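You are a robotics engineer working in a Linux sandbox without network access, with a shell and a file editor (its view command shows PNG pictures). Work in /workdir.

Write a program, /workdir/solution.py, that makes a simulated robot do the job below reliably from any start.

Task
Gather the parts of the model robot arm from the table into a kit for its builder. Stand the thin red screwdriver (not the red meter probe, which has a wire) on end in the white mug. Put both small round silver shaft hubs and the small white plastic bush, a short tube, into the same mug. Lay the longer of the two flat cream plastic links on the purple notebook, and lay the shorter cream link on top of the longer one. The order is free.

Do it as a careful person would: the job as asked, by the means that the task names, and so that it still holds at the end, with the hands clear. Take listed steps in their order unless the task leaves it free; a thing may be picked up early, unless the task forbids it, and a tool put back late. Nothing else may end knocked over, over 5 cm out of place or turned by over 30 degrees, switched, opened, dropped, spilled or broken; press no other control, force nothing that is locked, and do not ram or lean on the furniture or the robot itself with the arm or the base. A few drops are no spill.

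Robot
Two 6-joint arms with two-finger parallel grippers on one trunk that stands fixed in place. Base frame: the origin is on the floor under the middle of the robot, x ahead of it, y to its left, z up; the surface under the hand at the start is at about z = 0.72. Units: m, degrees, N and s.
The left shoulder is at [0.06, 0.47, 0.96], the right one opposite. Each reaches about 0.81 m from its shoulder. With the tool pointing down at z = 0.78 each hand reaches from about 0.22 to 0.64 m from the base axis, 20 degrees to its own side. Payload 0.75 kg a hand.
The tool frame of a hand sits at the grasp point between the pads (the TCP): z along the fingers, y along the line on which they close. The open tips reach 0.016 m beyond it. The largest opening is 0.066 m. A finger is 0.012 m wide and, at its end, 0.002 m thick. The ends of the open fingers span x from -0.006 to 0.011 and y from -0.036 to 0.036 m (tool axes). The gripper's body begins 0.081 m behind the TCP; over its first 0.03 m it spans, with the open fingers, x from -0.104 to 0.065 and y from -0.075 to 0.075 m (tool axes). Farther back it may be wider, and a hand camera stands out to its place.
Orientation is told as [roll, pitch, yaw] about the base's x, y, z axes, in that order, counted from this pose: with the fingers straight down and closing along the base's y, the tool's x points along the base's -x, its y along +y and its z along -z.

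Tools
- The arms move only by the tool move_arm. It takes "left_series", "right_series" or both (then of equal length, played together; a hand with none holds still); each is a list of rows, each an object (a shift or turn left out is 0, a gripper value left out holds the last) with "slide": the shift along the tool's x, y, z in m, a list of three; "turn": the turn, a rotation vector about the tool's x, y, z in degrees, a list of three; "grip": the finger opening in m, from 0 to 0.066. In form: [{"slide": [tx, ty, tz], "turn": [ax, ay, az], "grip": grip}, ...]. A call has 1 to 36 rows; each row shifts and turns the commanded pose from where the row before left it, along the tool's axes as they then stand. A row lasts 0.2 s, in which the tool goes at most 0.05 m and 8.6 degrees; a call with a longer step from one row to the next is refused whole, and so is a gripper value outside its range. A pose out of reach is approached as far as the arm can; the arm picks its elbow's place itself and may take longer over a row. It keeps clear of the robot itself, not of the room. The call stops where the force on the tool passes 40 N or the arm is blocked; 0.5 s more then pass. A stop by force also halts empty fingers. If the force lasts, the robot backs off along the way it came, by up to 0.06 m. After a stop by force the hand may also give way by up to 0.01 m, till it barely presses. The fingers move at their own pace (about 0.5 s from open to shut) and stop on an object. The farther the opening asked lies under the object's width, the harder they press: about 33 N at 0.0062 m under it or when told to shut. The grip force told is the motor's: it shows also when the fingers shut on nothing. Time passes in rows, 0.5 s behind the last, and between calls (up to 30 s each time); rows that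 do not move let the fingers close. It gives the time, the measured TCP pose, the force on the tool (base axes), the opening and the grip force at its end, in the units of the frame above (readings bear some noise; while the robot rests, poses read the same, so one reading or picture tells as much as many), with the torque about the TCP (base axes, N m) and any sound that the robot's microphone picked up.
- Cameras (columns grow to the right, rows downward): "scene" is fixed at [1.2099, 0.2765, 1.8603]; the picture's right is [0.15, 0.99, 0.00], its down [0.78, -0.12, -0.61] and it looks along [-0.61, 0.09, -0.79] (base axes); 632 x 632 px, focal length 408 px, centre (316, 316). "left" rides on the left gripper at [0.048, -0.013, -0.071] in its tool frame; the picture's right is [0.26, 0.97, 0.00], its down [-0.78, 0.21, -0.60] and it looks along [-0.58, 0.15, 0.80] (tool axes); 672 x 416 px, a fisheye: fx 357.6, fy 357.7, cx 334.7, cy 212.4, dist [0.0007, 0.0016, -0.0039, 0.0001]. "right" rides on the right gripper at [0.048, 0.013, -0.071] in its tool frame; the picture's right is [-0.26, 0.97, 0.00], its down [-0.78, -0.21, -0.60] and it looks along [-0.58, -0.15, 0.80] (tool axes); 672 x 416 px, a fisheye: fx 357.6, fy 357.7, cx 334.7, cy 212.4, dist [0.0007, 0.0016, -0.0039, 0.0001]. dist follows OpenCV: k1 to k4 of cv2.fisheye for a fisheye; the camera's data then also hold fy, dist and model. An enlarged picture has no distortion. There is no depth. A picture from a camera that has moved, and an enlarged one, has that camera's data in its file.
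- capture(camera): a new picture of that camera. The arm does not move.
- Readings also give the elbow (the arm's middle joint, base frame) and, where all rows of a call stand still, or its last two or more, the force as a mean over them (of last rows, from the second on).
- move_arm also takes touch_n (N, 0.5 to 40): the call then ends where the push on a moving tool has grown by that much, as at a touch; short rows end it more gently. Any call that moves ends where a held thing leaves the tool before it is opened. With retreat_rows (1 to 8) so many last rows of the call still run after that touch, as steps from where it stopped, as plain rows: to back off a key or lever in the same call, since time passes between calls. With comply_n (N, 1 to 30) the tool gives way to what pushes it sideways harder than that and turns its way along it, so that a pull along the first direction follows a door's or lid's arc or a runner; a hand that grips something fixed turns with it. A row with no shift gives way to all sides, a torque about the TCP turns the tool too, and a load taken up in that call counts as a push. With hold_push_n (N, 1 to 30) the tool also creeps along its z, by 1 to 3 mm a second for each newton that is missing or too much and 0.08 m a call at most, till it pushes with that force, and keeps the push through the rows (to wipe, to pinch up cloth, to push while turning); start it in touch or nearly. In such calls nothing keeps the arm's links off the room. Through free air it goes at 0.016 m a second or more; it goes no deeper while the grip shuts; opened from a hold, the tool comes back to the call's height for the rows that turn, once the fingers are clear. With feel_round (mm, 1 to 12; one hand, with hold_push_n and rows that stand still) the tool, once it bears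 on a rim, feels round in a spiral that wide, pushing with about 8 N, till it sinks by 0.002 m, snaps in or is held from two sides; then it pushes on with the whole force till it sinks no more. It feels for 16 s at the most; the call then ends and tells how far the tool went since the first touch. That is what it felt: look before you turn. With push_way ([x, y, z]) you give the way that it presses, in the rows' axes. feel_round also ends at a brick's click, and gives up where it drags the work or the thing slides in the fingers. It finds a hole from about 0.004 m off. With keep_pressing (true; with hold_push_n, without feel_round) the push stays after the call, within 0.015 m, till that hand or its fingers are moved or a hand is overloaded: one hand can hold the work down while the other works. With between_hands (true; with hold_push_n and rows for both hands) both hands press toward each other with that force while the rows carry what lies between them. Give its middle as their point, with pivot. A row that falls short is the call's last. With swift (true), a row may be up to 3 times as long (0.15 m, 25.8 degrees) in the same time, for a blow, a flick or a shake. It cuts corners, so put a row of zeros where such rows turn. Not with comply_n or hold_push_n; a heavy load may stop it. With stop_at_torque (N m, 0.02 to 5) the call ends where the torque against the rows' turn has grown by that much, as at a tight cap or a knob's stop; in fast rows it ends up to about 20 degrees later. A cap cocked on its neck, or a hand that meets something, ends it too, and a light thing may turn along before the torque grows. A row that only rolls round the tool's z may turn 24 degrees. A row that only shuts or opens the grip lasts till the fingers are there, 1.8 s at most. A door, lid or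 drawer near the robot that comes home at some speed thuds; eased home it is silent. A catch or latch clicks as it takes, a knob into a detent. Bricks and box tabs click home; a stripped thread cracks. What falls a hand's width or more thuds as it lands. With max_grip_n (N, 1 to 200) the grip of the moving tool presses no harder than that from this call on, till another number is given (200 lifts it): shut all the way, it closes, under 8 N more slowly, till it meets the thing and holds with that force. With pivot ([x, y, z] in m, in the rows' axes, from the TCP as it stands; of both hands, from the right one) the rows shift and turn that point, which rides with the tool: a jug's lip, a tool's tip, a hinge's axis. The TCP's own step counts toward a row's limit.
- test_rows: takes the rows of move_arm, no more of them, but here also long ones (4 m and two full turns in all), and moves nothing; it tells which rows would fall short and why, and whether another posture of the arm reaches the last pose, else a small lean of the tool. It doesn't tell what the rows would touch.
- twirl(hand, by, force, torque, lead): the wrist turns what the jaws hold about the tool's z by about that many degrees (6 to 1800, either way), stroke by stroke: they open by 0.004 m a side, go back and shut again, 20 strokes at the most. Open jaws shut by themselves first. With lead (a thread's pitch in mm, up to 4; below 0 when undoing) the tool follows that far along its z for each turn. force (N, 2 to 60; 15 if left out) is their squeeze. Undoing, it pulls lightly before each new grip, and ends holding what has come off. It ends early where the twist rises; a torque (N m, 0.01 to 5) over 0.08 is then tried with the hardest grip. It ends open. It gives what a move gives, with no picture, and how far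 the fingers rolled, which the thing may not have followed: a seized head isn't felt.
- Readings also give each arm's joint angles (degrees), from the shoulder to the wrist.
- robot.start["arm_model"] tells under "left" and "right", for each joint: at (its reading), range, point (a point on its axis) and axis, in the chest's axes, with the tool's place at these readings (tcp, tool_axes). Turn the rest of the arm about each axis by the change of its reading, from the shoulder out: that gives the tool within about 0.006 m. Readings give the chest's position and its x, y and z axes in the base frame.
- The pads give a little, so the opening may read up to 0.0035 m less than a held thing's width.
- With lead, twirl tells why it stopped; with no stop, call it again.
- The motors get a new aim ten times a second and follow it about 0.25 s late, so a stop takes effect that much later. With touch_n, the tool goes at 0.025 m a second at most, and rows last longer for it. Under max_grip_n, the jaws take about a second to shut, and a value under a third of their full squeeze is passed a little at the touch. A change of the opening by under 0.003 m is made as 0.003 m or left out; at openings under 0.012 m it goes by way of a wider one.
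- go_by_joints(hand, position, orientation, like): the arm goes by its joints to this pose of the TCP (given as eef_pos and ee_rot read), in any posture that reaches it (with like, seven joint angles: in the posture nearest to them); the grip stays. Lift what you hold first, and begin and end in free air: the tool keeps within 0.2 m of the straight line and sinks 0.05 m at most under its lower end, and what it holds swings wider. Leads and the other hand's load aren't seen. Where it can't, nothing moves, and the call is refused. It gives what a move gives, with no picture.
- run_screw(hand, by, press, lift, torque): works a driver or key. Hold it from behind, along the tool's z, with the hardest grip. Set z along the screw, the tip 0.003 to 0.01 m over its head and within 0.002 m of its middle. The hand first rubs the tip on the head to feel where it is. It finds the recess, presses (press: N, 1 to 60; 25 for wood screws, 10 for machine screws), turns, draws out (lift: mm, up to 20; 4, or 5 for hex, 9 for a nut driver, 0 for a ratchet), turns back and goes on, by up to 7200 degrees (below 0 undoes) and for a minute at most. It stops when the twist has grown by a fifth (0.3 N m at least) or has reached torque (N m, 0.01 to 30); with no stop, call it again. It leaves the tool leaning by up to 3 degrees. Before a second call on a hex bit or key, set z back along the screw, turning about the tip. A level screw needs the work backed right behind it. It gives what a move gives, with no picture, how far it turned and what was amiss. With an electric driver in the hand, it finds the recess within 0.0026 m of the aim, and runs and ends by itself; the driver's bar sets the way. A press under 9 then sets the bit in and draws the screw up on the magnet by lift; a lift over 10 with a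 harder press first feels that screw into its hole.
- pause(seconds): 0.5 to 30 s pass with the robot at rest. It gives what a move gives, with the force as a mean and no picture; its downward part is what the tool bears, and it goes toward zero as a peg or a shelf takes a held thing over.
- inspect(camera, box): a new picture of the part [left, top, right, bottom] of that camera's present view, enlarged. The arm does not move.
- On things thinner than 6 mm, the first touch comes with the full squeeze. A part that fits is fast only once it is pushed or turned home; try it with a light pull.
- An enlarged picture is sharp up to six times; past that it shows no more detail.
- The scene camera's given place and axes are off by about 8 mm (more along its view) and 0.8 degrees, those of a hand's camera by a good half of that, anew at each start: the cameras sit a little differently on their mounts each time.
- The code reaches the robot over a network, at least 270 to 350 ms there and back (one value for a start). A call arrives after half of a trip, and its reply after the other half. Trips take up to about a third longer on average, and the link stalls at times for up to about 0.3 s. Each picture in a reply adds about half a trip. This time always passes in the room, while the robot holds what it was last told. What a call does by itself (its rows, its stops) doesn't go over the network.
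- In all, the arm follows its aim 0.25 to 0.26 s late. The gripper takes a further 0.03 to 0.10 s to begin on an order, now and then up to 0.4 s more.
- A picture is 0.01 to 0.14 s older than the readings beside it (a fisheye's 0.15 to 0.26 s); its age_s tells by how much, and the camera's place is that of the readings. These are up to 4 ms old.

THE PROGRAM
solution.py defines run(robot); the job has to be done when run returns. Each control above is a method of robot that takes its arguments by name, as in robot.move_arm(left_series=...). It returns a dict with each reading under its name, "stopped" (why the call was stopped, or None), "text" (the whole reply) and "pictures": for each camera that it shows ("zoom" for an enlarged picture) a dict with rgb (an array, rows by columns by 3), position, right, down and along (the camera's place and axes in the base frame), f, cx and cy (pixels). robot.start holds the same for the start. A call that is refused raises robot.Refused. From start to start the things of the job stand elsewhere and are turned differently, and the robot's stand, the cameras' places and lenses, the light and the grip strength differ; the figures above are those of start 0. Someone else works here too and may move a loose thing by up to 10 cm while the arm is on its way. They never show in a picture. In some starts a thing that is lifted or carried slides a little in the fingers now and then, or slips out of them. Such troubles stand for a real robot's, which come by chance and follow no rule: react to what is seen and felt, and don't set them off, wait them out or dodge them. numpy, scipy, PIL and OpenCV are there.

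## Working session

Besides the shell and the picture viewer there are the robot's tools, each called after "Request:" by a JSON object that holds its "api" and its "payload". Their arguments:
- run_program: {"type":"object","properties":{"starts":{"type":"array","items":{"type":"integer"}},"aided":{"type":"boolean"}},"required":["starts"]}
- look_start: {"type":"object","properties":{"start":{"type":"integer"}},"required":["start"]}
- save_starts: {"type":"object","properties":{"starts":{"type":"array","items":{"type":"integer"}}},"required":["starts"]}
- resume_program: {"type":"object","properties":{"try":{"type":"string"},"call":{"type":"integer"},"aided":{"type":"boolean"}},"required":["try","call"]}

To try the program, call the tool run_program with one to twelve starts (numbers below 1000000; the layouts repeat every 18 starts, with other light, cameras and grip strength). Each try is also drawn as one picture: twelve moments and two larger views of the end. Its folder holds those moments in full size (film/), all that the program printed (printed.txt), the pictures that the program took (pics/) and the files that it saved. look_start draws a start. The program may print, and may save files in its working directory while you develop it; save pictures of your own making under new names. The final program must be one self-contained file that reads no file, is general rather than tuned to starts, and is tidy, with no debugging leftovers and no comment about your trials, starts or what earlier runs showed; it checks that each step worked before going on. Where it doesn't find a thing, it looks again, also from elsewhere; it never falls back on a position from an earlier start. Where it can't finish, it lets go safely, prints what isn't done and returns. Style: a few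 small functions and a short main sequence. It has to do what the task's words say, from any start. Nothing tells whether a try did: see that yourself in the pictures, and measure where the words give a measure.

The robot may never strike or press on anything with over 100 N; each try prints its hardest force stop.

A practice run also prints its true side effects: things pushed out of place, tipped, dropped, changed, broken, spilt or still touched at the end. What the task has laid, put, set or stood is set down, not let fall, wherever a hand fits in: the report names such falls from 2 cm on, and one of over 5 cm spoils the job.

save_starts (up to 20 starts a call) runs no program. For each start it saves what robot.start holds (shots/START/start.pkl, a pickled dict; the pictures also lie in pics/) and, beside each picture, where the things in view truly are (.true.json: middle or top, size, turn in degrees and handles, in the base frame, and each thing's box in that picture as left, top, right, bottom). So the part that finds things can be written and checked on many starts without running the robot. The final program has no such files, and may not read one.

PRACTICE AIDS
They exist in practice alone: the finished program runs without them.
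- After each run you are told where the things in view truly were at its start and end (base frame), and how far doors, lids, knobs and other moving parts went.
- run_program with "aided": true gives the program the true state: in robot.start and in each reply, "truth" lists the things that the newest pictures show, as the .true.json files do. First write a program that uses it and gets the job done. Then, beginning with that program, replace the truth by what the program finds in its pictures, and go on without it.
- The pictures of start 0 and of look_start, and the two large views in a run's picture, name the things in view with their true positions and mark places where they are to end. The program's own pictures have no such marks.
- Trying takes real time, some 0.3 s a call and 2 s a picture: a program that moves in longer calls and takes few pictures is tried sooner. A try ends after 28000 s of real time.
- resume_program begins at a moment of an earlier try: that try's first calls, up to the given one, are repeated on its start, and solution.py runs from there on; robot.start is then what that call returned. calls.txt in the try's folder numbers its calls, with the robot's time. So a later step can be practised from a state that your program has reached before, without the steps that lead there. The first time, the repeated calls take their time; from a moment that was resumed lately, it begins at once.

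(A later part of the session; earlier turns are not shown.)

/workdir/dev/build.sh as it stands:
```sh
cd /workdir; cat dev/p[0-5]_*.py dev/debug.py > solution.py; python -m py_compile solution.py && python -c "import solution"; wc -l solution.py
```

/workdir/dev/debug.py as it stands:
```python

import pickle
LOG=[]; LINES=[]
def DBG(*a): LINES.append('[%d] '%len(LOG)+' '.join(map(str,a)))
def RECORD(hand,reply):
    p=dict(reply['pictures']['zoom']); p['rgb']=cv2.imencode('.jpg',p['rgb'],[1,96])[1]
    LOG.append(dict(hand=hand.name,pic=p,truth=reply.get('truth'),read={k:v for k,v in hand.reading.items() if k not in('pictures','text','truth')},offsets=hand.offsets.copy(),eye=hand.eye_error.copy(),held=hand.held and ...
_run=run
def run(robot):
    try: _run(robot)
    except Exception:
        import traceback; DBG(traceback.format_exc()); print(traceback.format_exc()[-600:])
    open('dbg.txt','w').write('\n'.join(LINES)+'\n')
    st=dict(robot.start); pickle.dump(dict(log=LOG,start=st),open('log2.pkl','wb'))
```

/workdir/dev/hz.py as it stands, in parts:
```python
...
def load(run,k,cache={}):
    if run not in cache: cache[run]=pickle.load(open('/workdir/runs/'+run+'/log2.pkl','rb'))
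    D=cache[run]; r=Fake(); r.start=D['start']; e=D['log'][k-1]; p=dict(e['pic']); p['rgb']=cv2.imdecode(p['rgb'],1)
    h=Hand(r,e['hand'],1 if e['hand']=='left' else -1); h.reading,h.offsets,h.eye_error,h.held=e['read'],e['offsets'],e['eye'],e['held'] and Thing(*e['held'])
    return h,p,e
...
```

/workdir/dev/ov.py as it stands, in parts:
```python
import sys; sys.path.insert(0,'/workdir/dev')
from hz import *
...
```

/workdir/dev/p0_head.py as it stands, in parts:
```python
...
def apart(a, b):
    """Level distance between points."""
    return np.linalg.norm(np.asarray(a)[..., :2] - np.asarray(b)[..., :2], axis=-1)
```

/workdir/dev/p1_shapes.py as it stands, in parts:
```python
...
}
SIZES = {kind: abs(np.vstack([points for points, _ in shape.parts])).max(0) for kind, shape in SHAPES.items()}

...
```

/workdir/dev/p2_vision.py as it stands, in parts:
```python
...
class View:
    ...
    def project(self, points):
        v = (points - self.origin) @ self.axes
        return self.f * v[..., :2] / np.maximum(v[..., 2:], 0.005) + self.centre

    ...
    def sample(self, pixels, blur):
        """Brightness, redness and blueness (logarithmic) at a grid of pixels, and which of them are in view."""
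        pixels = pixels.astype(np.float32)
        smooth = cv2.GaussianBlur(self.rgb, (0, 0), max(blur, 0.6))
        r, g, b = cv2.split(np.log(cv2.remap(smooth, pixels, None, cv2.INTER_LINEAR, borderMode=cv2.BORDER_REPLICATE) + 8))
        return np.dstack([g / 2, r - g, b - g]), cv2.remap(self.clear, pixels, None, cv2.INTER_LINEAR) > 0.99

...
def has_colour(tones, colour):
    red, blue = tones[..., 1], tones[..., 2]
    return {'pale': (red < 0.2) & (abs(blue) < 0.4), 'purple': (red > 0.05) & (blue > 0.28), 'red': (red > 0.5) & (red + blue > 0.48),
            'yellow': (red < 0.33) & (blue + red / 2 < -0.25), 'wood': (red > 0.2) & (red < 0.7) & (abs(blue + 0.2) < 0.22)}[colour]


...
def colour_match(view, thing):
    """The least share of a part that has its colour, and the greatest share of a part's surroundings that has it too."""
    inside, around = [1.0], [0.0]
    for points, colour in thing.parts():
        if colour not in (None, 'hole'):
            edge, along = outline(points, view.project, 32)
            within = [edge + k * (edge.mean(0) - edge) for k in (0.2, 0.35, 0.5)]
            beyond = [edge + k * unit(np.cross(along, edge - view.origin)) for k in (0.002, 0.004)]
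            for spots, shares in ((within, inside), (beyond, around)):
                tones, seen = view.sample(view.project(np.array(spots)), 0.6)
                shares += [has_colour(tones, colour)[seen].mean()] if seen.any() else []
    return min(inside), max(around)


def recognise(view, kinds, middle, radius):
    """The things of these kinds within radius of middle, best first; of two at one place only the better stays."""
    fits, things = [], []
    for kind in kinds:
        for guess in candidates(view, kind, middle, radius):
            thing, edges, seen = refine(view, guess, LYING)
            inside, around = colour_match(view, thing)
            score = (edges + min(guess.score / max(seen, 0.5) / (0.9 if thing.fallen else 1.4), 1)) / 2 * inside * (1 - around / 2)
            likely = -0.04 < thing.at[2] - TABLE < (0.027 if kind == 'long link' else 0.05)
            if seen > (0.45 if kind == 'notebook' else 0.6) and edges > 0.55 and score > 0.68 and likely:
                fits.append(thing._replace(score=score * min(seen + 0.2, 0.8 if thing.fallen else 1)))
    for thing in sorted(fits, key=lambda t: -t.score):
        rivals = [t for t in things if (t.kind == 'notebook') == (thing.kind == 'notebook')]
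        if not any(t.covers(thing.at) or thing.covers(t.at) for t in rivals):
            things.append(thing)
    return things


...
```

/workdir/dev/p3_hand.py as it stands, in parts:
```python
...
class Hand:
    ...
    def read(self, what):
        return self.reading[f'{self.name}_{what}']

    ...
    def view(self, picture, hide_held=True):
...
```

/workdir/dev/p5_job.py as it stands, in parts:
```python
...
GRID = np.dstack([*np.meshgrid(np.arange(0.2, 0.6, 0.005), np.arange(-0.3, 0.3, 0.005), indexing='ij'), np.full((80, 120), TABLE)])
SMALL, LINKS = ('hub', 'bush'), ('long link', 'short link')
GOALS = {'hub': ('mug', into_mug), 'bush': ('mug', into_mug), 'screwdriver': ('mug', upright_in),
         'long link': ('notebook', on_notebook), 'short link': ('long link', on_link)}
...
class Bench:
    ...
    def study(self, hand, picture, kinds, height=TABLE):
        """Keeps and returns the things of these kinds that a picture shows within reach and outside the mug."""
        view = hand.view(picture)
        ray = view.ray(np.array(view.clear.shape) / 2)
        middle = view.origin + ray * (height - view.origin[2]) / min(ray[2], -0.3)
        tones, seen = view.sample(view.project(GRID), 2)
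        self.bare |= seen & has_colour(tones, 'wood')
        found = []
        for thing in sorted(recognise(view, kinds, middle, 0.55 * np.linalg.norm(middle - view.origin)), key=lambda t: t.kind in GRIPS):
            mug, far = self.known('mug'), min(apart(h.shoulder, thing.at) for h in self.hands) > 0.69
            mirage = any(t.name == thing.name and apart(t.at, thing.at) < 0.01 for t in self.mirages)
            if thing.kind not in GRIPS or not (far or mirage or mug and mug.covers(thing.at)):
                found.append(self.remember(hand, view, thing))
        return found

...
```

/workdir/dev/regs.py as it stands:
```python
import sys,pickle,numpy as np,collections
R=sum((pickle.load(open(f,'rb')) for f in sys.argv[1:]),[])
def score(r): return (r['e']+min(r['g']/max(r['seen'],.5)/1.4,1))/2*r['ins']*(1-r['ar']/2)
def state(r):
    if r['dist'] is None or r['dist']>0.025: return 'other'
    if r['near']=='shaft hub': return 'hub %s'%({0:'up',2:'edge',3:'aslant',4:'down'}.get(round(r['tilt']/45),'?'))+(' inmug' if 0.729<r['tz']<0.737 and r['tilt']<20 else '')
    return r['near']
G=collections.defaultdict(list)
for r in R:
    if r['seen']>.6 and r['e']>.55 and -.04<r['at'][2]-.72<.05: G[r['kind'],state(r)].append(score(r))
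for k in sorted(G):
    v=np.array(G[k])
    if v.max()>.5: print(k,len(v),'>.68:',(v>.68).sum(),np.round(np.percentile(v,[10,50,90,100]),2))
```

```bash
cd /workdir; cat > dev/sub.py <<'E'
def sub(p,*pairs):
    s=open(p).read()
    for a,b in pairs:
        assert s.count(a)==1,(p,a,s.count(a))
        s=s.replace(a,b)
    open(p,'w').write(s)
E
python - <<'E'
import sys; sys.path.insert(0,'dev')
from sub import sub
sub('dev/p2_vision.py',
 ('''and the greatest share of a part's surroundings that has it too."""''','''and the greatest share of a part's surroundings that looks the same."""'''),
 ("""            for spots, shares in ((within, inside), (beyond, around)):
                tones, seen = view.sample(view.project(np.array(spots)), 0.6)
                shares += [has_colour(tones, colour)[seen].mean()] if seen.any() else []
""","""            tones, seen = view.sample(view.project(np.array(within + beyond)), 0.6)
            match = has_colour(tones, colour)
            match[3:] &= abs(tones[3:, :, 0] - np.median(tones[:3, :, 0])) < 0.14
            for rows, shares in ((slice(3), inside), (slice(3, 5), around)):
                shares += [match[rows][seen[rows]].mean()] if seen[rows].any() else []
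"""))
sub('dev/p5_job.py',("mirage = any(t.name == thing.name and apart(t.at, thing.at) < 0.01 for t in self.mirages)","mirage = sum(t.name == thing.name and apart(t.at, thing.at) < 0.015 for t in self.mirages) > 1"))
sub('dev/regs.py',("/1.4,1)","/(.9 if ',' in r['kind'] else 1.4),1)"))
E
sh dev/build.sh; export OMP_NUM_THREADS=1 OPENBLAS_NUM_THREADS=1
K="hub+hub, on edge+hub, aslant+bush+bush, on end"
timeout 570 python dev/reg.py "$K" dev/r1.pkl 012_start20 012_start23 012_start27 011_start25 &
timeout 570 python dev/reg.py "$K" dev/r2.pkl 011_start23 011_start29 011_start22 ; wait
cat > dev/regf.py <<'E'
exec(open('dev/regs.py').read())
f=lambda r:'%s:%d g%.2f e%.2f s%.2f in%.2f ar%.2f z%+.0f d%.2f sc%.2f %s %.3f %s'%(r['run'],r['k'],r['g'],r['e'],r['seen'],r['ins'],r['ar'],(r['at'][2]-.72)*1e3,r['d'],score(r),r['near'],r['dist'] or 0,np.round(r['at'][:2],2))
for kind in sorted({r['kind'] for r in R}):
    print('false',kind)
    for r in sorted((r for r in R if r['kind']==kind and r['near'] not in ('shaft hub','nylon bush',kind) and r['seen']>.6 and r['e']>.55 and -.04<r['at'][2]-.72<.05),key=lambda r:-score(r))[:6]:
        if score(r)>.62: print('  ',f(r))
E
python dev/regf.py dev/r1.pkl dev/r2.pkl
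```

```text
1052 solution.py
('bush', 'circuit board') 9 >.68: 0 [0.33 0.46 0.53 0.53]
('bush', 'cross screwdriver') 2 >.68: 0 [0.49 0.5  0.51 0.52]
('bush', 'hub aslant') 1 >.68: 0 [0.51 0.51 0.51 0.51]
('bush', 'hub edge') 6 >.68: 0 [0.53 0.54 0.65 0.67]
('bush', 'hub up') 5 >.68: 0 [0.44 0.48 0.53 0.54]
('bush', 'hub up inmug') 1 >.68: 0 [0.67 0.67 0.67 0.67]
('bush', 'nylon bush') 113 >.68: 88 [0.51 0.97 1.   1.  ]
('bush', 'other') 397 >.68: 14 [0.37 0.46 0.58 0.85]
('bush', 'short link') 2 >.68: 0 [0.46 0.48 0.5  0.51]
('bush, on end', 'hub up') 17 >.68: 17 [0.78 0.8  0.83 0.83]
('bush, on end', 'hub up inmug') 3 >.68: 1 [0.56 0.58 0.75 0.79]
('bush, on end', 'nylon bush') 2 >.68: 1 [0.64 0.69 0.73 0.75]
('bush, on end', 'other') 9 >.68: 0 [0.43 0.5  0.56 0.64]
('hub', 'hub aslant') 6 >.68: 0 [0.48 0.55 0.65 0.68]
('hub', 'hub down') 6 >.68: 6 [0.87 0.91 0.97 1.  ]
('hub', 'hub up') 146 >.68: 131 [0.69 0.9  1.   1.  ]
('hub', 'hub up inmug') 22 >.68: 5 [0.46 0.57 0.72 0.82]
('hub', 'other') 81 >.68: 1 [0.29 0.37 0.47 0.92]
('hub, aslant', 'circuit board') 3 >.68: 0 [0.39 0.46 0.51 0.52]
('hub, aslant', 'hub aslant') 9 >.68: 9 [0.74 0.89 0.93 0.93]
('hub, aslant', 'hub down') 5 >.68: 5 [0.81 0.85 0.9  0.93]
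('hub, aslant', 'hub edge') 3 >.68: 0 [0.52 0.56 0.58 0.58]
('hub, aslant', 'hub up') 136 >.68: 126 [0.73 0.83 0.96 1.  ]
('hub, aslant', 'hub up inmug') 20 >.68: 6 [0.51 0.6  0.8  0.84]
('hub, aslant', 'nylon bush') 4 >.68: 0 [0.48 0.58 0.66 0.68]
('hub, aslant', 'other') 194 >.68: 9 [0.41 0.57 0.65 0.95]
('hub, aslant', 'printed wheel') 1 >.68: 0 [0.57 0.57 0.57 0.57]
('hub, aslant', 'rechargeable cell') 2 >.68: 0 [0.53 0.59 0.65 0.66]
('hub, on edge', 'cross screwdriver') 2 >.68: 1 [0.6  0.68 0.76 0.78]
('hub, on edge', 'hub aslant') 5 >.68: 2 [0.63 0.65 0.72 0.72]
('hub, on edge', 'hub edge') 23 >.68: 17 [0.64 0.79 0.88 0.92]
('hub, on edge', 'hub up') 51 >.68: 28 [0.58 0.7  0.86 0.89]
('hub, on edge', 'insulated screwdriver') 1 >.68: 0 [0.68 0.68 0.68 0.68]
('hub, on edge', 'long link') 3 >.68: 1 [0.43 0.56 0.7  0.74]
('hub, on edge', 'mug') 3 >.68: 1 [0.61 0.65 0.68 0.69]
('hub, on edge', 'nylon bush') 28 >.68: 4 [0.58 0.64 0.71 0.78]
('hub, on edge', 'other') 305 >.68: 33 [0.44 0.57 0.68 0.8 ]
('hub, on edge', 'rechargeable cell') 4 >.68: 0 [0.43 0.54 0.66 0.67]
('hub, on edge', 'short link') 9 >.68: 2 [0.59 0.65 0.69 0.69]
false bush
   011_start23:72 g0.90 e0.92 s0.63 in1.00 ar0.35 z+34 d0.36 sc0.79 long link 0.072 [0.27 0.23]
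   011_start23:94 g0.94 e0.83 s0.63 in0.99 ar0.29 z+28 d0.35 sc0.78 long link 0.089 [0.27 0.26]
   011_start29:42 g0.94 e0.58 s0.63 in1.00 ar0.16 z+12 d0.35 sc0.73 wiring sheet 0.124 [ 0.53 -0.28]
   011_start23:64 g0.72 e0.67 s0.63 in1.00 ar0.05 z-3 d0.36 sc0.72 short link 0.167 [ 0.26 -0.03]
   011_start23:128 g1.02 e0.71 s0.74 in1.00 ar0.30 z+25 d0.37 sc0.72 wiring sheet 0.107 [ 0.53 -0.46]
   011_start23:33 g0.84 e0.64 s0.74 in1.00 ar0.04 z-17 d0.37 sc0.71 soldering iron 0.064 [ 0.78 -0.12]
false bush, on end
   012_start23:5 g0.71 e0.60 s0.78 in0.93 ar0.27 z-1 d0.38 sc0.64 notebook 0.083 [ 0.42 -0.02]
false hub
false hub, aslant
   011_start23:85 g0.77 e0.85 s1.00 in1.00 ar0.14 z+13 d0.37 sc0.80 rechargeable cell 0.047 [ 0.72 -0.32]
   011_start29:75 g0.60 e0.82 s0.63 in1.00 ar0.39 z-0 d0.38 sc0.74 insulated screwdriver 0.248 [ 0.15 -0.59]
   011_start25:28 g0.73 e0.78 s1.00 in1.00 ar0.19 z-4 d0.38 sc0.72 spray button 0.095 [ 0.77 -0.22]
   011_start23:43 g0.90 e0.67 s0.89 in0.99 ar0.31 z+6 d0.36 sc0.70 short link 0.043 [0.43 0.06]
   011_start29:45 g0.71 e0.60 s0.74 in1.00 ar0.26 z+27 d0.36 sc0.70 notebook 0.045 [ 0.54 -0.12]
   011_start29:10 g0.93 e0.67 s1.00 in1.00 ar0.36 z+13 d0.38 sc0.68 long link 0.050 [0.38 0.09]
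false hub, on edge
   011_start29:9 g0.74 e0.61 s0.82 in0.97 ar0.00 z-8 d0.39 sc0.78 cross screwdriver 0.014 [0.67 0.07]
   012_start23:3 g0.92 e0.68 s1.00 in1.00 ar0.16 z-28 d0.38 sc0.77 notebook 0.049 [ 0.51 -0.11]
   011_start23:3 g0.88 e0.79 s1.00 in1.00 ar0.28 z+1 d0.38 sc0.76 notebook 0.050 [ 0.51 -0.12]
   012_start20:6 g0.91 e0.64 s1.00 in0.99 ar0.17 z-10 d0.35 sc0.74 notebook 0.046 [ 0.58 -0.06]
   012_start20:16 g0.80 e0.64 s1.00 in1.00 ar0.06 z+0 d0.26 sc0.74 mug 0.088 [ 0.31 -0.26]
   011_start23:61 g0.81 e0.86 s1.00 in1.00 ar0.31 z+14 d0.37 sc0.74 wiring sheet 0.191 [ 0.62 -0.57]
```

```bash
cd /workdir; python - <<'E'
import sys; sys.argv=['x','dev/r1.pkl','dev/r2.pkl']
import io,contextlib
with contextlib.redirect_stdout(io.StringIO()): exec(open('dev/regf.py').read())
for kind in sorted({r['kind'] for r in R}):
    ok=[r for r in R if r['kind']==kind and r['seen']>.8 and r['e']>(.75 if ',' in kind else .55) and -.04<r['at'][2]-.72<.05 and score(r)>.68]
    print(kind,dict(collections.Counter(state(r) for r in ok)))
    for r in ok:
        if r['near'] not in ('shaft hub','nylon bush') or r['dist']>.045: print('    ',f(r))
E
```

```text
bush {'nylon bush': 76, 'other': 3}
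     011_start23:23 g0.95 e0.82 s0.89 in1.00 ar0.19 z-9 d0.35 sc0.72 shaft hub 0.166 [ 0.42 -0.52]
     011_start23:24 g1.04 e0.74 s1.00 in1.00 ar0.05 z-29 d0.36 sc0.72 shaft hub 0.051 [ 0.43 -0.26]
bush, on end {}
hub {'hub up': 129, 'hub down': 6, 'other': 1, 'hub up inmug': 5}
hub, aslant {'hub up': 48, 'other': 4, 'hub aslant': 9, 'hub down': 1, 'hub up inmug': 3}
     011_start25:28 g0.73 e0.78 s1.00 in1.00 ar0.19 z-4 d0.38 sc0.72 spray button 0.095 [ 0.77 -0.22]
     011_start23:85 g0.77 e0.85 s1.00 in1.00 ar0.14 z+13 d0.37 sc0.80 rechargeable cell 0.047 [ 0.72 -0.32]
hub, on edge {'hub up': 8, 'hub edge': 11, 'other': 7, 'long link': 1}
     012_start20:18 g0.72 e0.79 s1.00 in1.00 ar0.27 z-17 d0.37 sc0.69 shaft hub 0.115 [ 0.28 -0.12]
     012_start20:26 g0.78 e0.86 s1.00 in1.00 ar0.31 z-33 d0.37 sc0.73 shaft hub 0.074 [ 0.29 -0.  ]
     012_start27:3 g0.84 e0.82 s1.00 in1.00 ar0.41 z+8 d0.38 sc0.70 notebook 0.044 [ 0.45 -0.05]
     011_start23:3 g0.88 e0.79 s1.00 in1.00 ar0.28 z+1 d0.38 sc0.76 notebook 0.050 [ 0.51 -0.12]
     011_start23:54 g0.82 e0.79 s1.00 in1.00 ar0.30 z-9 d0.37 sc0.72 notebook 0.052 [ 0.51 -0.11]
     011_start23:60 g0.76 e0.86 s1.00 in1.00 ar0.31 z+20 d0.36 sc0.72 shaft hub 0.215 [ 0.41 -0.57]
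     011_start23:61 g0.81 e0.86 s1.00 in1.00 ar0.31 z+14 d0.37 sc0.74 wiring sheet 0.191 [ 0.62 -0.57]
     011_start29:42 g0.81 e0.79 s1.00 in1.00 ar0.25 z-8 d0.35 sc0.74 long link 0.011 [ 0.49 -0.12]
```

```bash
cd /workdir; python - <<'E'
import sys; sys.argv=['x','dev/r1.pkl','dev/r2.pkl']
import io,contextlib
with contextlib.redirect_stdout(io.StringIO()): exec(open('dev/regf.py').read())
for r in R:
    if r['kind']=='hub, on edge' and state(r)=='hub edge' and r['e']>.6: print(f(r),'%.2f'%(score(r)/(1-r['ar']/2)*(1-.8*r['ar'])))
E
```

```text
012_start20:14 g0.96 e0.89 s1.00 in1.00 ar0.05 z-10 d0.36 sc0.92 shaft hub 0.004 [ 0.36 -0.14] 0.91
012_start20:15 g0.92 e0.82 s1.00 in1.00 ar0.14 z-9 d0.26 sc0.85 shaft hub 0.004 [ 0.36 -0.14] 0.81
012_start20:16 g0.86 e0.68 s1.00 in0.82 ar0.05 z-35 d0.26 sc0.66 shaft hub 0.010 [ 0.36 -0.15] 0.65
012_start20:18 g0.90 e0.93 s1.00 in1.00 ar0.16 z-32 d0.37 sc0.89 shaft hub 0.005 [ 0.39 -0.16] 0.84
012_start20:19 g0.89 e0.79 s1.00 in1.00 ar0.12 z-13 d0.26 sc0.83 shaft hub 0.007 [ 0.39 -0.16] 0.80
012_start20:20 g0.94 e0.75 s1.00 in0.95 ar0.08 z-27 d0.26 sc0.80 shaft hub 0.014 [ 0.39 -0.15] 0.78
012_start20:22 g0.83 e0.79 s1.00 in1.00 ar0.06 z-27 d0.37 sc0.83 shaft hub 0.001 [ 0.38 -0.15] 0.81
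012_start20:23 g0.85 e1.00 s1.00 in0.94 ar0.06 z-4 d0.26 sc0.88 shaft hub 0.005 [ 0.37 -0.15] 0.87
012_start23:46 g0.71 e0.89 s1.00 in1.00 ar0.06 z-36 d0.36 sc0.82 shaft hub 0.005 [ 0.47 -0.24] 0.80
012_start23:47 g0.75 e0.64 s1.00 in1.00 ar0.09 z-32 d0.27 sc0.71 shaft hub 0.005 [ 0.47 -0.24] 0.69
012_start23:48 g0.74 e0.75 s1.00 in1.00 ar0.09 z-34 d0.26 sc0.75 shaft hub 0.011 [ 0.47 -0.24] 0.73
012_start23:51 g0.77 e0.79 s1.00 in1.00 ar0.06 z-16 d0.27 sc0.80 shaft hub 0.004 [ 0.41 -0.17] 0.78
012_start23:52 g0.81 e0.61 s1.00 in0.88 ar0.00 z-36 d0.25 sc0.66 shaft hub 0.009 [ 0.41 -0.16] 0.66
012_start27:22 g1.00 e0.89 s1.00 in0.95 ar0.06 z-10 d0.35 sc0.87 shaft hub 0.005 [ 0.33 -0.03] 0.85
012_start27:23 g1.07 e0.75 s1.00 in0.99 ar0.03 z-13 d0.26 sc0.85 shaft hub 0.004 [ 0.33 -0.03] 0.84
012_start27:24 g1.01 e0.71 s1.00 in0.94 ar0.05 z-26 d0.26 sc0.78 shaft hub 0.006 [ 0.33 -0.04] 0.77
011_start23:22 g0.74 e0.71 s1.00 in0.93 ar0.20 z+9 d0.26 sc0.64 shaft hub 0.002 [ 0.42 -0.31] 0.60
011_start23:29 g0.77 e0.68 s1.00 in0.94 ar0.11 z-30 d0.36 sc0.68 shaft hub 0.016 [ 0.43 -0.3 ] 0.65
011_start23:78 g0.71 e0.89 s1.00 in1.00 ar0.16 z-7 d0.37 sc0.78 shaft hub 0.005 [ 0.42 -0.31] 0.74
011_start23:81 g0.82 e0.79 s1.00 in0.97 ar0.06 z-17 d0.36 sc0.79 shaft hub 0.011 [ 0.43 -0.31] 0.78
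011_start23:82 g0.77 e0.75 s1.00 in1.00 ar0.23 z-17 d0.37 sc0.71 shaft hub 0.015 [ 0.42 -0.32] 0.65
```

```bash
cd /workdir; python - <<'E'
import sys; sys.path.insert(0,'dev')
from sub import sub
sub('dev/p2_vision.py',
 ("""            score = (edges + min(guess.score / max(seen, 0.5) / (0.9 if thing.fallen else 1.4), 1)) / 2 * inside * (1 - around / 2)
""","""            ideal, fewest_edges, distrust = (0.9, 0.7, 0.8) if thing.fallen else (1.4, 0.55, 0.5)
            score = (edges + min(guess.score / max(seen, 0.5) / ideal, 1)) / 2 * inside * (1 - distrust * around)
"""),
 ("if seen > (0.45 if kind == 'notebook' else 0.6) and edges > 0.55 and score > 0.68 and likely:","if seen > (0.8 if thing.name in SMALL else 0.45 if kind == 'notebook' else 0.6) and edges > fewest_edges and score > 0.68 and likely:"))
sub('dev/p5_job.py',("SMALL, LINKS = ('hub', 'bush'), ('long link', 'short link')\n",""))
sub('dev/p1_shapes.py',("SIZES = {","SMALL, LINKS = ('hub', 'bush'), ('long link', 'short link')\nSIZES = {"))
E
sh dev/build.sh
cat > dev/res.py <<'E'
# judge the end state from the last aided truth (scene capture at the end) 
import sys,pickle,numpy as np
for d in sys.argv[1:]:
    D=pickle.load(open(d+'/log2.pkl','rb')); T=D.get('end')
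    if not T: print(d,'no end truth'); continue
    g=lambda n:[t for t in T if t['name']==n]
    mug=g('mug')[0]; a=np.radians(mug['yaw']); c=np.array(mug['centre'][:2])-.019*np.array([np.cos(a),np.sin(a)])
    out=[]
    for n in ('shaft hub','nylon bush'):
        out.append(n[6:]+' '+','.join('%.0f/z%.0f'%(np.linalg.norm(t['centre'][:2]-c)*1e3,(t['centre'][2]-.72)*1e3) for t in g(n)))
    for t in g('insulated screwdriver'): out.append('sd %.0f/z%.0f/t%.0f'%(np.linalg.norm(t['centre'][:2]-c)*1e3,(t['centre'][2]-.72)*1e3,t['tilt']))
    nb=g('notebook')[0]
    for L in g('long link'):
        out.append('L %.0f/z%.0f/t%.0f'%(np.linalg.norm(np.subtract(L['centre'],nb['centre'])[:2])*1e3,(L['centre'][2]-.72)*1e3,L['tilt']))
        for S in g('short link'): out.append('S %.0f/z%.0f/t%.0f/dy%.0f'%(np.linalg.norm(np.subtract(L['centre'],S['centre'])[:2])*1e3,(S['centre'][2]-.72)*1e3,S['tilt'],(S['yaw']-L['yaw']+180)%360-180))
    print(d[5:],'|'.join(out))
E
python - <<'E'
import sys; sys.path.insert(0,'/workdir/dev')
from sub import sub
sub('/workdir/dev/debug.py',("pickle.dump(dict(log=LOG,start=st)","end=robot.capture(camera='scene').get('truth'); pickle.dump(dict(log=LOG,start=st,end=end)"))
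E
sh dev/build.sh
```

```text
1053 solution.py
1053 solution.py
```

Request:
{"api": "run_program", "payload": {"starts": [36,37,39,42,48,49,50,51,52,53], "aided": true}}

```text
start 36: the program ran to its end; ended at 422 s after 190 calls; force stops 0; side effects: none; picture: runs/013_start36/film.png
truly, at the start (base frame, m): insulated screwdriver middle [0.379, 0.519, 0.726], turned -104.0 degrees; mug middle [0.425, -0.323, 0.767], turned 168.0 degrees; motor stand middle [0.797, 0.954, 0.799], turned -98.0 degrees; shaft hub middle [0.328, -0.004, 0.726], turned -18.0 degrees; shaft hub middle [0.281, 0.031, 0.726], turned -165.0 degrees; nylon bush middle [0.345, -0.179, 0.73], turned 94.0 degrees; long link middle [0.371, 0.213, 0.728], turned -82.0 degrees; notebook middle [0.499, -0.025, 0.728], turned 173.0 degrees; short link middle [0.461, 0.293, 0.728], turned 90.0 degrees; spray button middle [0.74, -0.13, 0.844], slid to -0.0 (shut 0.0, open 0.006); iron cord middle [0.682, -0.009, 0.726]; circuit board middle [0.57, 0.21, 0.726], turned -85.0 degrees; wiring sheet middle [0.6, -0.28, 0.72], its own corners [[0.533, -0.17, 0.72], [0.519, -0.38, 0.721], [0.666, -0.39, 0.721], [0.681, -0.181, 0.72]], 100% lying open
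truly, at the end (base frame, m): insulated screwdriver middle [0.445, -0.354, 0.798], turned 41.0 degrees; mug middle [0.426, -0.324, 0.767], turned 165.0 degrees; motor stand middle [0.797, 0.954, 0.799], turned -98.0 degrees; shaft hub middle [0.438, -0.354, 0.737], turned -19.0 degrees; shaft hub middle [0.444, -0.329, 0.733], turned -166.0 degrees; nylon bush middle [0.445, -0.313, 0.743], turned 90.0 degrees; long link middle [0.496, -0.023, 0.743], turned -67.0 degrees; notebook middle [0.5, -0.024, 0.728], turned 173.0 degrees; short link middle [0.48, 0.013, 0.76], turned -67.0 degrees; wiring sheet middle [0.6, -0.28, 0.72], its own corners [[0.533, -0.17, 0.72], [0.519, -0.38, 0.721], [0.666, -0.39, 0.721], [0.681, -0.181, 0.72]], 100% lying open; circuit board middle [0.57, 0.21, 0.726], turned -85.0 degrees
truly, parts that move: spray button slides from 0 (shut) to 6 (open) mm: -0 at the start, -0 to -0 on the way, -0 at the end; enter key slides from 0 (shut) to 2 (open) mm: -0 at the start, -0 to -0 on the way, -0 at the end; space bar slides from 0 (shut) to 2 (open) mm: -0 at the start, -0 to -0 on the way, -0 at the end; printed wheel turns from 0 (shut) to 360 (open) degrees: 0 at the start, 0 to 0 on the way, 0 at the end
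The kit is complete.

start 37: the program ran to its end; ended at 457 s after 212 calls; force stops 0; side effects: none; picture: runs/013_start37/film.png
truly, at the start (base frame, m): insulated screwdriver middle [0.384, 0.364, 0.726], turned 43.0 degrees; mug middle [0.43, -0.388, 0.767], turned 175.0 degrees; motor stand middle [0.797, 0.854, 0.799], turned -98.0 degrees; shaft hub middle [0.311, -0.153, 0.726], turned -138.0 degrees; shaft hub middle [0.404, -0.24, 0.726], turned -127.0 degrees; nylon bush middle [0.32, -0.308, 0.73], turned -130.0 degrees; long link middle [0.328, 0.056, 0.728], turned -53.0 degrees; notebook middle [0.516, -0.078, 0.729], turned 89.0 degrees; short link middle [0.497, 0.22, 0.728], turned -145.0 degrees; circuit board middle [0.57, 0.11, 0.726], turned -85.0 degrees; cross screwdriver middle [0.68, 0.07, 0.735], turned -86.0 degrees
truly, at the end (base frame, m): insulated screwdriver middle [0.45, -0.415, 0.798], turned 24.0 degrees; mug middle [0.431, -0.388, 0.767], turned 176.0 degrees; motor stand middle [0.797, 0.854, 0.799], turned -98.0 degrees; shaft hub middle [0.451, -0.414, 0.735], turned 147.0 degrees; shaft hub middle [0.449, -0.388, 0.733], turned -124.0 degrees; nylon bush middle [0.438, -0.372, 0.738], turned -148.0 degrees; long link middle [0.512, -0.074, 0.744], turned -166.0 degrees; notebook middle [0.516, -0.077, 0.729], turned 89.0 degrees; short link middle [0.544, -0.065, 0.761], turned -167.0 degrees; wiring sheet middle [0.6, -0.38, 0.72], its own corners [[0.533, -0.27, 0.72], [0.519, -0.48, 0.721], [0.666, -0.49, 0.721], [0.681, -0.281, 0.72]], 100% lying open; test probe middle [0.554, 0.64, 0.726], turned -90.0 degrees
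truly, parts that move: spray button slides from 0 (shut) to 6 (open) mm: -0 at the start, -0 to -0 on the way, -0 at the end; space bar slides from 0 (shut) to 2 (open) mm: -0 at the start, -0 to -0 on the way, -0 at the end; enter key slides from 0 (shut) to 2 (open) mm: -0 at the start, -0 to -0 on the way, -0 at the end; sprung minus contact slides from 0 (shut) to 4 (open) mm: -0 at the start, -0 to -0 on the way, -0 at the end; kitchen scale tare button slides from 0 (shut) to 2 (open) mm: -0 at the start, -0 to -0 on the way, -0 at the end
The kit is complete.

start 39: the program ran to its end; ended at 463 s after 211 calls; force stops 0; side effects: none; picture: runs/013_start39/film.png
truly, at the start (base frame, m): insulated screwdriver middle [0.277, 0.398, 0.726], turned 0.0 degrees; mug middle [0.395, -0.336, 0.767], turned 89.0 degrees; motor stand middle [0.797, 0.854, 0.799], turned -98.0 degrees; shaft hub middle [0.299, -0.009, 0.726], turned 151.0 degrees; shaft hub middle [0.292, -0.208, 0.726], turned -123.0 degrees; nylon bush middle [0.292, -0.332, 0.73], turned 89.0 degrees; long link middle [0.383, 0.206, 0.728], turned -21.0 degrees; notebook middle [0.502, -0.134, 0.729], turned 178.0 degrees; short link middle [0.52, 0.029, 0.728], turned 9.0 degrees; circuit board middle [0.57, 0.11, 0.726], turned -85.0 degrees; cross screwdriver middle [0.68, 0.07, 0.735], turned -86.0 degrees
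truly, at the end (base frame, m): insulated screwdriver middle [0.371, -0.346, 0.805], turned -167.0 degrees; mug middle [0.395, -0.336, 0.767], turned 90.0 degrees; motor stand middle [0.797, 0.854, 0.799], turned -98.0 degrees; shaft hub middle [0.413, -0.336, 0.737], turned 110.0 degrees; shaft hub middle [0.397, -0.356, 0.733], turned -122.0 degrees; nylon bush middle [0.39, -0.332, 0.74], turned -72.0 degrees; long link middle [0.496, -0.134, 0.743], turned 89.0 degrees; notebook middle [0.502, -0.134, 0.729], turned 178.0 degrees; short link middle [0.491, -0.171, 0.76], turned 104.0 degrees; wiring sheet middle [0.6, -0.38, 0.72], its own corners [[0.533, -0.27, 0.72], [0.519, -0.48, 0.721], [0.666, -0.49, 0.721], [0.681, -0.281, 0.72]], 100% lying open; test probe middle [0.554, 0.64, 0.726], turned -90.0 degrees
truly, parts that move: spray button slides from 0 (shut) to 6 (open) mm: -0 at the start, -0 to -0 on the way, -0 at the end; space bar slides from 0 (shut) to 2 (open) mm: -0 at the start, -0 to -0 on the way, -0 at the end; enter key slides from 0 (shut) to 2 (open) mm: -0 at the start, -0 to -0 on the way, -0 at the end
The kit is complete.

start 42: the program ran to its end; ended at 468 s after 222 calls; force stops 0; side effects: none; picture: runs/013_start42/film.png
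truly, at the start (base frame, m): insulated screwdriver middle [0.373, 0.299, 0.726], turned -30.0 degrees; mug middle [0.451, -0.413, 0.767], turned -128.0 degrees; motor stand middle [0.797, 0.854, 0.799], turned -98.0 degrees; shaft hub middle [0.295, -0.113, 0.726], turned 56.0 degrees; shaft hub middle [0.335, -0.168, 0.726], turned -50.0 degrees; nylon bush middle [0.342, -0.357, 0.73], turned -103.0 degrees; long link middle [0.32, 0.143, 0.728], turned 89.0 degrees; notebook middle [0.452, -0.136, 0.726], turned -173.0 degrees; short link middle [0.458, 0.119, 0.728], turned 7.0 degrees; circuit board middle [0.57, 0.11, 0.726], turned -85.0 degrees; cross screwdriver middle [0.68, 0.07, 0.735], turned -86.0 degrees; spray button middle [0.74, -0.23, 0.844], slid to -0.0 (shut 0.0, open 0.006)
truly, at the end (base frame, m): insulated screwdriver middle [0.455, -0.379, 0.795], turned -120.0 degrees; mug middle [0.451, -0.413, 0.767], turned -128.0 degrees; motor stand middle [0.797, 0.854, 0.799], turned -98.0 degrees; shaft hub middle [0.465, -0.422, 0.733], turned 59.0 degrees; shaft hub middle [0.47, -0.407, 0.738], turned -7.0 degrees; nylon bush middle [0.462, -0.38, 0.737], turned -93.0 degrees; long link middle [0.452, -0.133, 0.741], turned 97.0 degrees; notebook middle [0.452, -0.136, 0.726], turned -173.0 degrees; short link middle [0.457, -0.17, 0.758], turned 95.0 degrees; wiring sheet middle [0.6, -0.38, 0.72], its own corners [[0.533, -0.27, 0.72], [0.519, -0.48, 0.721], [0.666, -0.49, 0.721], [0.681, -0.281, 0.72]], 100% lying open; test probe middle [0.554, 0.64, 0.726], turned -90.0 degrees
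truly, parts that move: spray button slides from 0 (shut) to 6 (open) mm: -0 at the start, -0 to -0 on the way, -0 at the end; space bar slides from 0 (shut) to 2 (open) mm: -0 at the start, -0 to -0 on the way, -0 at the end; enter key slides from 0 (shut) to 2 (open) mm: -0 at the start, -0 to -0 on the way, -0 at the end; top pedestal drawer slides from 0 (shut) to 455 (open) mm: 0 at the start, 0 to 0 on the way, 0 at the end; sprung minus contact slides from 0 (shut) to 4 (open) mm: -0 at the start, -0 to -0 on the way, -0 at the end
The kit is complete.

start 48: the program ran to its end; ended at 442 s after 200 calls; force stops 0; side effects: none; picture: runs/013_start48/film.png
truly, at the start (base frame, m): insulated screwdriver middle [0.387, 0.293, 0.726], turned 158.0 degrees; mug middle [0.394, -0.337, 0.767], turned 159.0 degrees; motor stand middle [0.747, 0.904, 0.799], turned -98.0 degrees; shaft hub middle [0.261, 0.013, 0.726], turned -95.0 degrees; shaft hub middle [0.301, -0.026, 0.726], turned 87.0 degrees; nylon bush middle [0.324, -0.172, 0.73], turned -170.0 degrees; long link middle [0.314, 0.165, 0.728], turned 3.0 degrees; notebook middle [0.449, -0.06, 0.729], turned -90.0 degrees; short link middle [0.421, 0.083, 0.728], turned 4.0 degrees; circuit board middle [0.52, 0.16, 0.726], turned -85.0 degrees; cross screwdriver middle [0.63, 0.12, 0.735], turned -86.0 degrees; spray button middle [0.69, -0.18, 0.844], slid to -0.0 (shut 0.0, open 0.006); iron cord middle [0.632, -0.059, 0.726]; wiring sheet middle [0.55, -0.33, 0.72], its own corners [[0.483, -0.22, 0.72], [0.469, -0.43, 0.721], [0.616, -0.44, 0.721], [0.631, -0.231, 0.72]], 100% lying open; pen middle [0.68, 0.07, 0.725], turned -78.0 degrees
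truly, at the end (base frame, m): insulated screwdriver middle [0.414, -0.37, 0.799], turned -27.0 degrees; mug middle [0.394, -0.337, 0.767], turned 159.0 degrees; motor stand middle [0.747, 0.904, 0.799], turned -98.0 degrees; shaft hub middle [0.414, -0.343, 0.733], turned -93.0 degrees; shaft hub middle [0.415, -0.342, 0.745], turned 88.0 degrees; nylon bush middle [0.413, -0.34, 0.761], turned 179.0 degrees; long link middle [0.452, -0.063, 0.744], turned -30.0 degrees; notebook middle [0.449, -0.06, 0.729], turned -90.0 degrees; short link middle [0.421, -0.045, 0.76], turned -30.0 degrees; wiring sheet middle [0.55, -0.33, 0.72], its own corners [[0.483, -0.22, 0.72], [0.469, -0.43, 0.721], [0.616, -0.44, 0.721], [0.631, -0.231, 0.72]], 100% lying open; red meter lead middle [0.59, 0.535, 0.726]; test probe middle [0.504, 0.69, 0.726], turned -90.0 degrees
truly, parts that move: spray button slides from 0 (shut) to 6 (open) mm: -0 at the start, -0 to -0 on the way, -0 at the end; space bar slides from 0 (shut) to 2 (open) mm: -0 at the start, -0 to -0 on the way, -0 at the end; enter key slides from 0 (shut) to 2 (open) mm: -0 at the start, -0 to -0 on the way, -0 at the end; kitchen scale tare button slides from 0 (shut) to 2 (open) mm: -0 at the start, -0 to -0 on the way, -0 at the end; solder wire slides from 0 (shut) to 45 (open) mm: 0 at the start, 0 to 0 on the way, 0 at the end
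The kit is complete.

start 49: the program ran to its end; ended at 464 s after 225 calls; force stops 0; side effects: none; picture: runs/013_start49/film.png
truly, at the start (base frame, m): insulated screwdriver middle [0.421, 0.388, 0.726], turned 22.0 degrees; mug middle [0.319, -0.325, 0.767], turned 122.0 degrees; motor stand middle [0.747, 0.954, 0.799], turned -98.0 degrees; shaft hub middle [0.252, 0.014, 0.726], turned -18.0 degrees; shaft hub middle [0.252, -0.127, 0.726], turned -94.0 degrees; nylon bush middle [0.328, -0.206, 0.73], turned 53.0 degrees; long link middle [0.295, 0.181, 0.728], turned -167.0 degrees; notebook middle [0.445, -0.006, 0.726], turned -9.0 degrees; short link middle [0.419, 0.202, 0.728], turned -104.0 degrees; circuit board middle [0.52, 0.21, 0.726], turned -85.0 degrees
truly, at the end (base frame, m): insulated screwdriver middle [0.33, -0.368, 0.799], turned -30.0 degrees; mug middle [0.32, -0.326, 0.767], turned 123.0 degrees; motor stand middle [0.747, 0.954, 0.799], turned -98.0 degrees; shaft hub middle [0.332, -0.341, 0.733], turned -15.0 degrees; shaft hub middle [0.335, -0.341, 0.745], turned -96.0 degrees; nylon bush middle [0.313, -0.329, 0.737], turned 54.0 degrees; long link middle [0.448, -0.013, 0.741], turned -84.0 degrees; notebook middle [0.445, -0.006, 0.726], turned -9.0 degrees; short link middle [0.447, 0.021, 0.758], turned -84.0 degrees; wiring sheet middle [0.55, -0.28, 0.72], its own corners [[0.483, -0.17, 0.72], [0.469, -0.38, 0.721], [0.616, -0.39, 0.721], [0.631, -0.181, 0.72]], 100% lying open; circuit board middle [0.52, 0.21, 0.726], turned -85.0 degrees
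truly, parts that move: spray button slides from 0 (shut) to 6 (open) mm: -0 at the start, -0 to -0 on the way, -0 at the end; enter key slides from 0 (shut) to 2 (open) mm: -0 at the start, -0 to -0 on the way, -0 at the end; space bar slides from 0 (shut) to 2 (open) mm: -0 at the start, -0 to -0 on the way, -0 at the end; heat dial turns from 0 (shut) to 270 (open) degrees: 0 at the start, 0 to 0 on the way, 0 at the end
The kit is complete.

start 50: the program ran to its end; ended at 1207 s after 523 calls; force stops 0; side effects: none; picture: runs/013_start50/film.png
truly, at the start (base frame, m): insulated screwdriver middle [0.483, 0.428, 0.726], turned -40.0 degrees; mug middle [0.381, -0.209, 0.767], turned -82.0 degrees; motor stand middle [0.847, 0.954, 0.799], turned -98.0 degrees; shaft hub middle [0.415, 0.031, 0.726], turned -83.0 degrees; shaft hub middle [0.382, -0.089, 0.726], turned -24.0 degrees; nylon bush middle [0.4, -0.02, 0.73], turned 139.0 degrees; long link middle [0.412, 0.242, 0.728], turned 72.0 degrees; notebook middle [0.553, -0.051, 0.729], turned 173.0 degrees; short link middle [0.481, 0.111, 0.728], turned 7.0 degrees
truly, at the end (base frame, m): insulated screwdriver middle [0.368, -0.165, 0.799], turned -121.0 degrees; mug middle [0.381, -0.208, 0.767], turned -80.0 degrees; motor stand middle [0.847, 0.954, 0.799], turned -98.0 degrees; shaft hub middle [0.37, -0.214, 0.735], turned 9.0 degrees; shaft hub middle [0.378, -0.19, 0.733], turned -21.0 degrees; nylon bush middle [0.398, -0.197, 0.74], turned -69.0 degrees; long link middle [0.545, -0.066, 0.743], turned -68.0 degrees; notebook middle [0.56, -0.057, 0.729], turned 174.0 degrees; short link middle [0.402, 0.0, 0.727], turned 3.0 degrees
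truly, parts that move: spray button slides from 0 (shut) to 6 (open) mm: -0 at the start, -0 to -0 on the way, -0 at the end; enter key slides from 0 (shut) to 2 (open) mm: -0 at the start, -0 to -0 on the way, -0 at the end; space bar slides from 0 (shut) to 2 (open) mm: -0 at the start, -0 to -0 on the way, -0 at the end; printed wheel turns from 0 (shut) to 360 (open) degrees: 0 at the start, 0 to 0 on the way, 0 at the end; heat dial turns from 0 (shut) to 270 (open) degrees: 0 at the start, 0 to 0 on the way, 0 at the end; meter dial turns from 0 (shut) to 270 (open) degrees: 0 at the start, 0 to 0 on the way, 0 at the end
Not done: links

start 51: the program ran to its end; ended at 406 s after 189 calls; force stops 0; side effects: none; picture: runs/013_start51/film.png
truly, at the start (base frame, m): insulated screwdriver middle [0.339, 0.253, 0.726], turned 170.0 degrees; mug middle [0.44, -0.292, 0.767], turned -76.0 degrees; motor stand middle [0.847, 0.954, 0.799], turned -98.0 degrees; shaft hub middle [0.341, -0.077, 0.726], turned 9.0 degrees; shaft hub middle [0.41, -0.045, 0.726], turned 18.0 degrees; nylon bush middle [0.336, -0.164, 0.73], turned 147.0 degrees; long link middle [0.41, 0.169, 0.728], turned -90.0 degrees; notebook middle [0.543, -0.063, 0.729], turned -90.0 degrees; short link middle [0.443, 0.289, 0.728], turned 5.0 degrees; circuit board middle [0.62, 0.21, 0.726], turned -85.0 degrees; wiring sheet middle [0.65, -0.28, 0.72], its own corners [[0.584, -0.17, 0.72], [0.569, -0.38, 0.721], [0.716, -0.39, 0.721], [0.731, -0.18, 0.72]], 100% lying open
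truly, at the end (base frame, m): insulated screwdriver middle [0.435, -0.301, 0.798], turned 38.0 degrees; mug middle [0.44, -0.292, 0.767], turned -76.0 degrees; motor stand middle [0.847, 0.954, 0.799], turned -98.0 degrees; shaft hub middle [0.439, -0.275, 0.733], turned 12.0 degrees; shaft hub middle [0.411, -0.276, 0.735], turned 163.0 degrees; nylon bush middle [0.437, -0.274, 0.749], turned 152.0 degrees; long link middle [0.546, -0.066, 0.744], turned -62.0 degrees; notebook middle [0.543, -0.061, 0.729], turned -90.0 degrees; short link middle [0.525, -0.033, 0.76], turned -62.0 degrees
truly, parts that move: spray button slides from 0 (shut) to 6 (open) mm: -0 at the start, -0 to -0 on the way, -0 at the end; enter key slides from 0 (shut) to 2 (open) mm: -0 at the start, -0 to -0 on the way, -0 at the end
The kit is complete.

start 52: the program ran to its end; ended at 410 s after 189 calls; force stops 0; side effects: none; picture: runs/013_start52/film.png
truly, at the start (base frame, m): insulated screwdriver middle [0.36, 0.368, 0.726], turned 57.0 degrees; mug middle [0.416, -0.38, 0.767], turned 110.0 degrees; motor stand middle [0.797, 0.904, 0.799], turned -98.0 degrees; shaft hub middle [0.357, -0.119, 0.726], turned -148.0 degrees; shaft hub middle [0.41, -0.207, 0.726], turned 146.0 degrees; nylon bush middle [0.328, -0.058, 0.73], turned 46.0 degrees; long link middle [0.34, 0.23, 0.728], turned -15.0 degrees; notebook middle [0.496, 0.009, 0.729], turned -82.0 degrees; short link middle [0.505, 0.287, 0.728], turned 4.0 degrees; circuit board middle [0.57, 0.16, 0.726], turned -85.0 degrees
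truly, at the end (base frame, m): insulated screwdriver middle [0.427, -0.42, 0.8], turned -82.0 degrees; mug middle [0.416, -0.38, 0.767], turned 111.0 degrees; motor stand middle [0.797, 0.904, 0.799], turned -98.0 degrees; shaft hub middle [0.445, -0.4, 0.737], turned -89.0 degrees; shaft hub middle [0.424, -0.397, 0.733], turned 146.0 degrees; nylon bush middle [0.416, -0.377, 0.737], turned 22.0 degrees; long link middle [0.498, 0.007, 0.744], turned 157.0 degrees; notebook middle [0.495, 0.01, 0.729], turned -82.0 degrees; short link middle [0.547, -0.021, 0.762], turned -53.0 degrees; wiring sheet middle [0.6, -0.33, 0.72], its own corners [[0.533, -0.22, 0.72], [0.519, -0.43, 0.721], [0.666, -0.44, 0.721], [0.681, -0.231, 0.72]], 100% lying open
truly, parts that move: spray button slides from 0 (shut) to 6 (open) mm: -0 at the start, -0 to -0 on the way, -0 at the end; space bar slides from 0 (shut) to 2 (open) mm: -0 at the start, -0 to -0 on the way, -0 at the end; enter key slides from 0 (shut) to 2 (open) mm: -0 at the start, -0 to -0 on the way, -0 at the end
The kit is complete.

start 53: the program ran to its end; ended at 619 s after 284 calls; force stops 2, the hardest at 40 N; side effects: none; picture: runs/013_start53/film.png
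truly, at the start (base frame, m): insulated screwdriver middle [0.343, 0.307, 0.726], turned -96.0 degrees; mug middle [0.455, -0.288, 0.767], turned 60.0 degrees; motor stand middle [0.797, 0.904, 0.799], turned -98.0 degrees; shaft hub middle [0.417, 0.075, 0.726], turned -84.0 degrees; shaft hub middle [0.391, -0.166, 0.726], turned -93.0 degrees; nylon bush middle [0.293, -0.208, 0.73], turned 60.0 degrees; long link middle [0.336, 0.128, 0.728], turned 74.0 degrees; notebook middle [0.494, -0.091, 0.729], turned 3.0 degrees; short link middle [0.463, 0.222, 0.728], turned 85.0 degrees; circuit board middle [0.57, 0.16, 0.726], turned -85.0 degrees; wiring sheet middle [0.6, -0.33, 0.72], its own corners [[0.533, -0.22, 0.72], [0.519, -0.43, 0.721], [0.666, -0.44, 0.721], [0.681, -0.231, 0.72]], 100% lying open; spray button middle [0.74, -0.18, 0.844], slid to -0.0 (shut 0.0, open 0.006); cross screwdriver middle [0.68, 0.12, 0.735], turned -86.0 degrees
truly, at the end (base frame, m): insulated screwdriver middle [0.449, -0.311, 0.787], turned 22.0 degrees; mug middle [0.452, -0.291, 0.767], turned 55.0 degrees; motor stand middle [0.797, 0.904, 0.799], turned -98.0 degrees; shaft hub middle [0.427, -0.327, 0.735], turned -5.0 degrees; shaft hub middle [0.447, -0.289, 0.733], turned -106.0 degrees; nylon bush middle [0.457, -0.319, 0.737], turned 44.0 degrees; long link middle [0.493, -0.088, 0.744], turned 93.0 degrees; notebook middle [0.494, -0.091, 0.729], turned 3.0 degrees; short link middle [0.493, -0.123, 0.76], turned 94.0 degrees; wiring sheet middle [0.6, -0.33, 0.72], its own corners [[0.533, -0.22, 0.72], [0.519, -0.43, 0.721], [0.666, -0.44, 0.721], [0.681, -0.231, 0.72]], 100% lying open
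truly, parts that move: spray button slides from 0 (shut) to 6 (open) mm: -0 at the start, -0 to -0 on the way, -0 at the end; space bar slides from 0 (shut) to 2 (open) mm: -0 at the start, -0 to -0 on the way, -0 at the end; enter key slides from 0 (shut) to 2 (open) mm: -0 at the start, -0 to -0 on the way, -0 at the end
The kit is complete.
```

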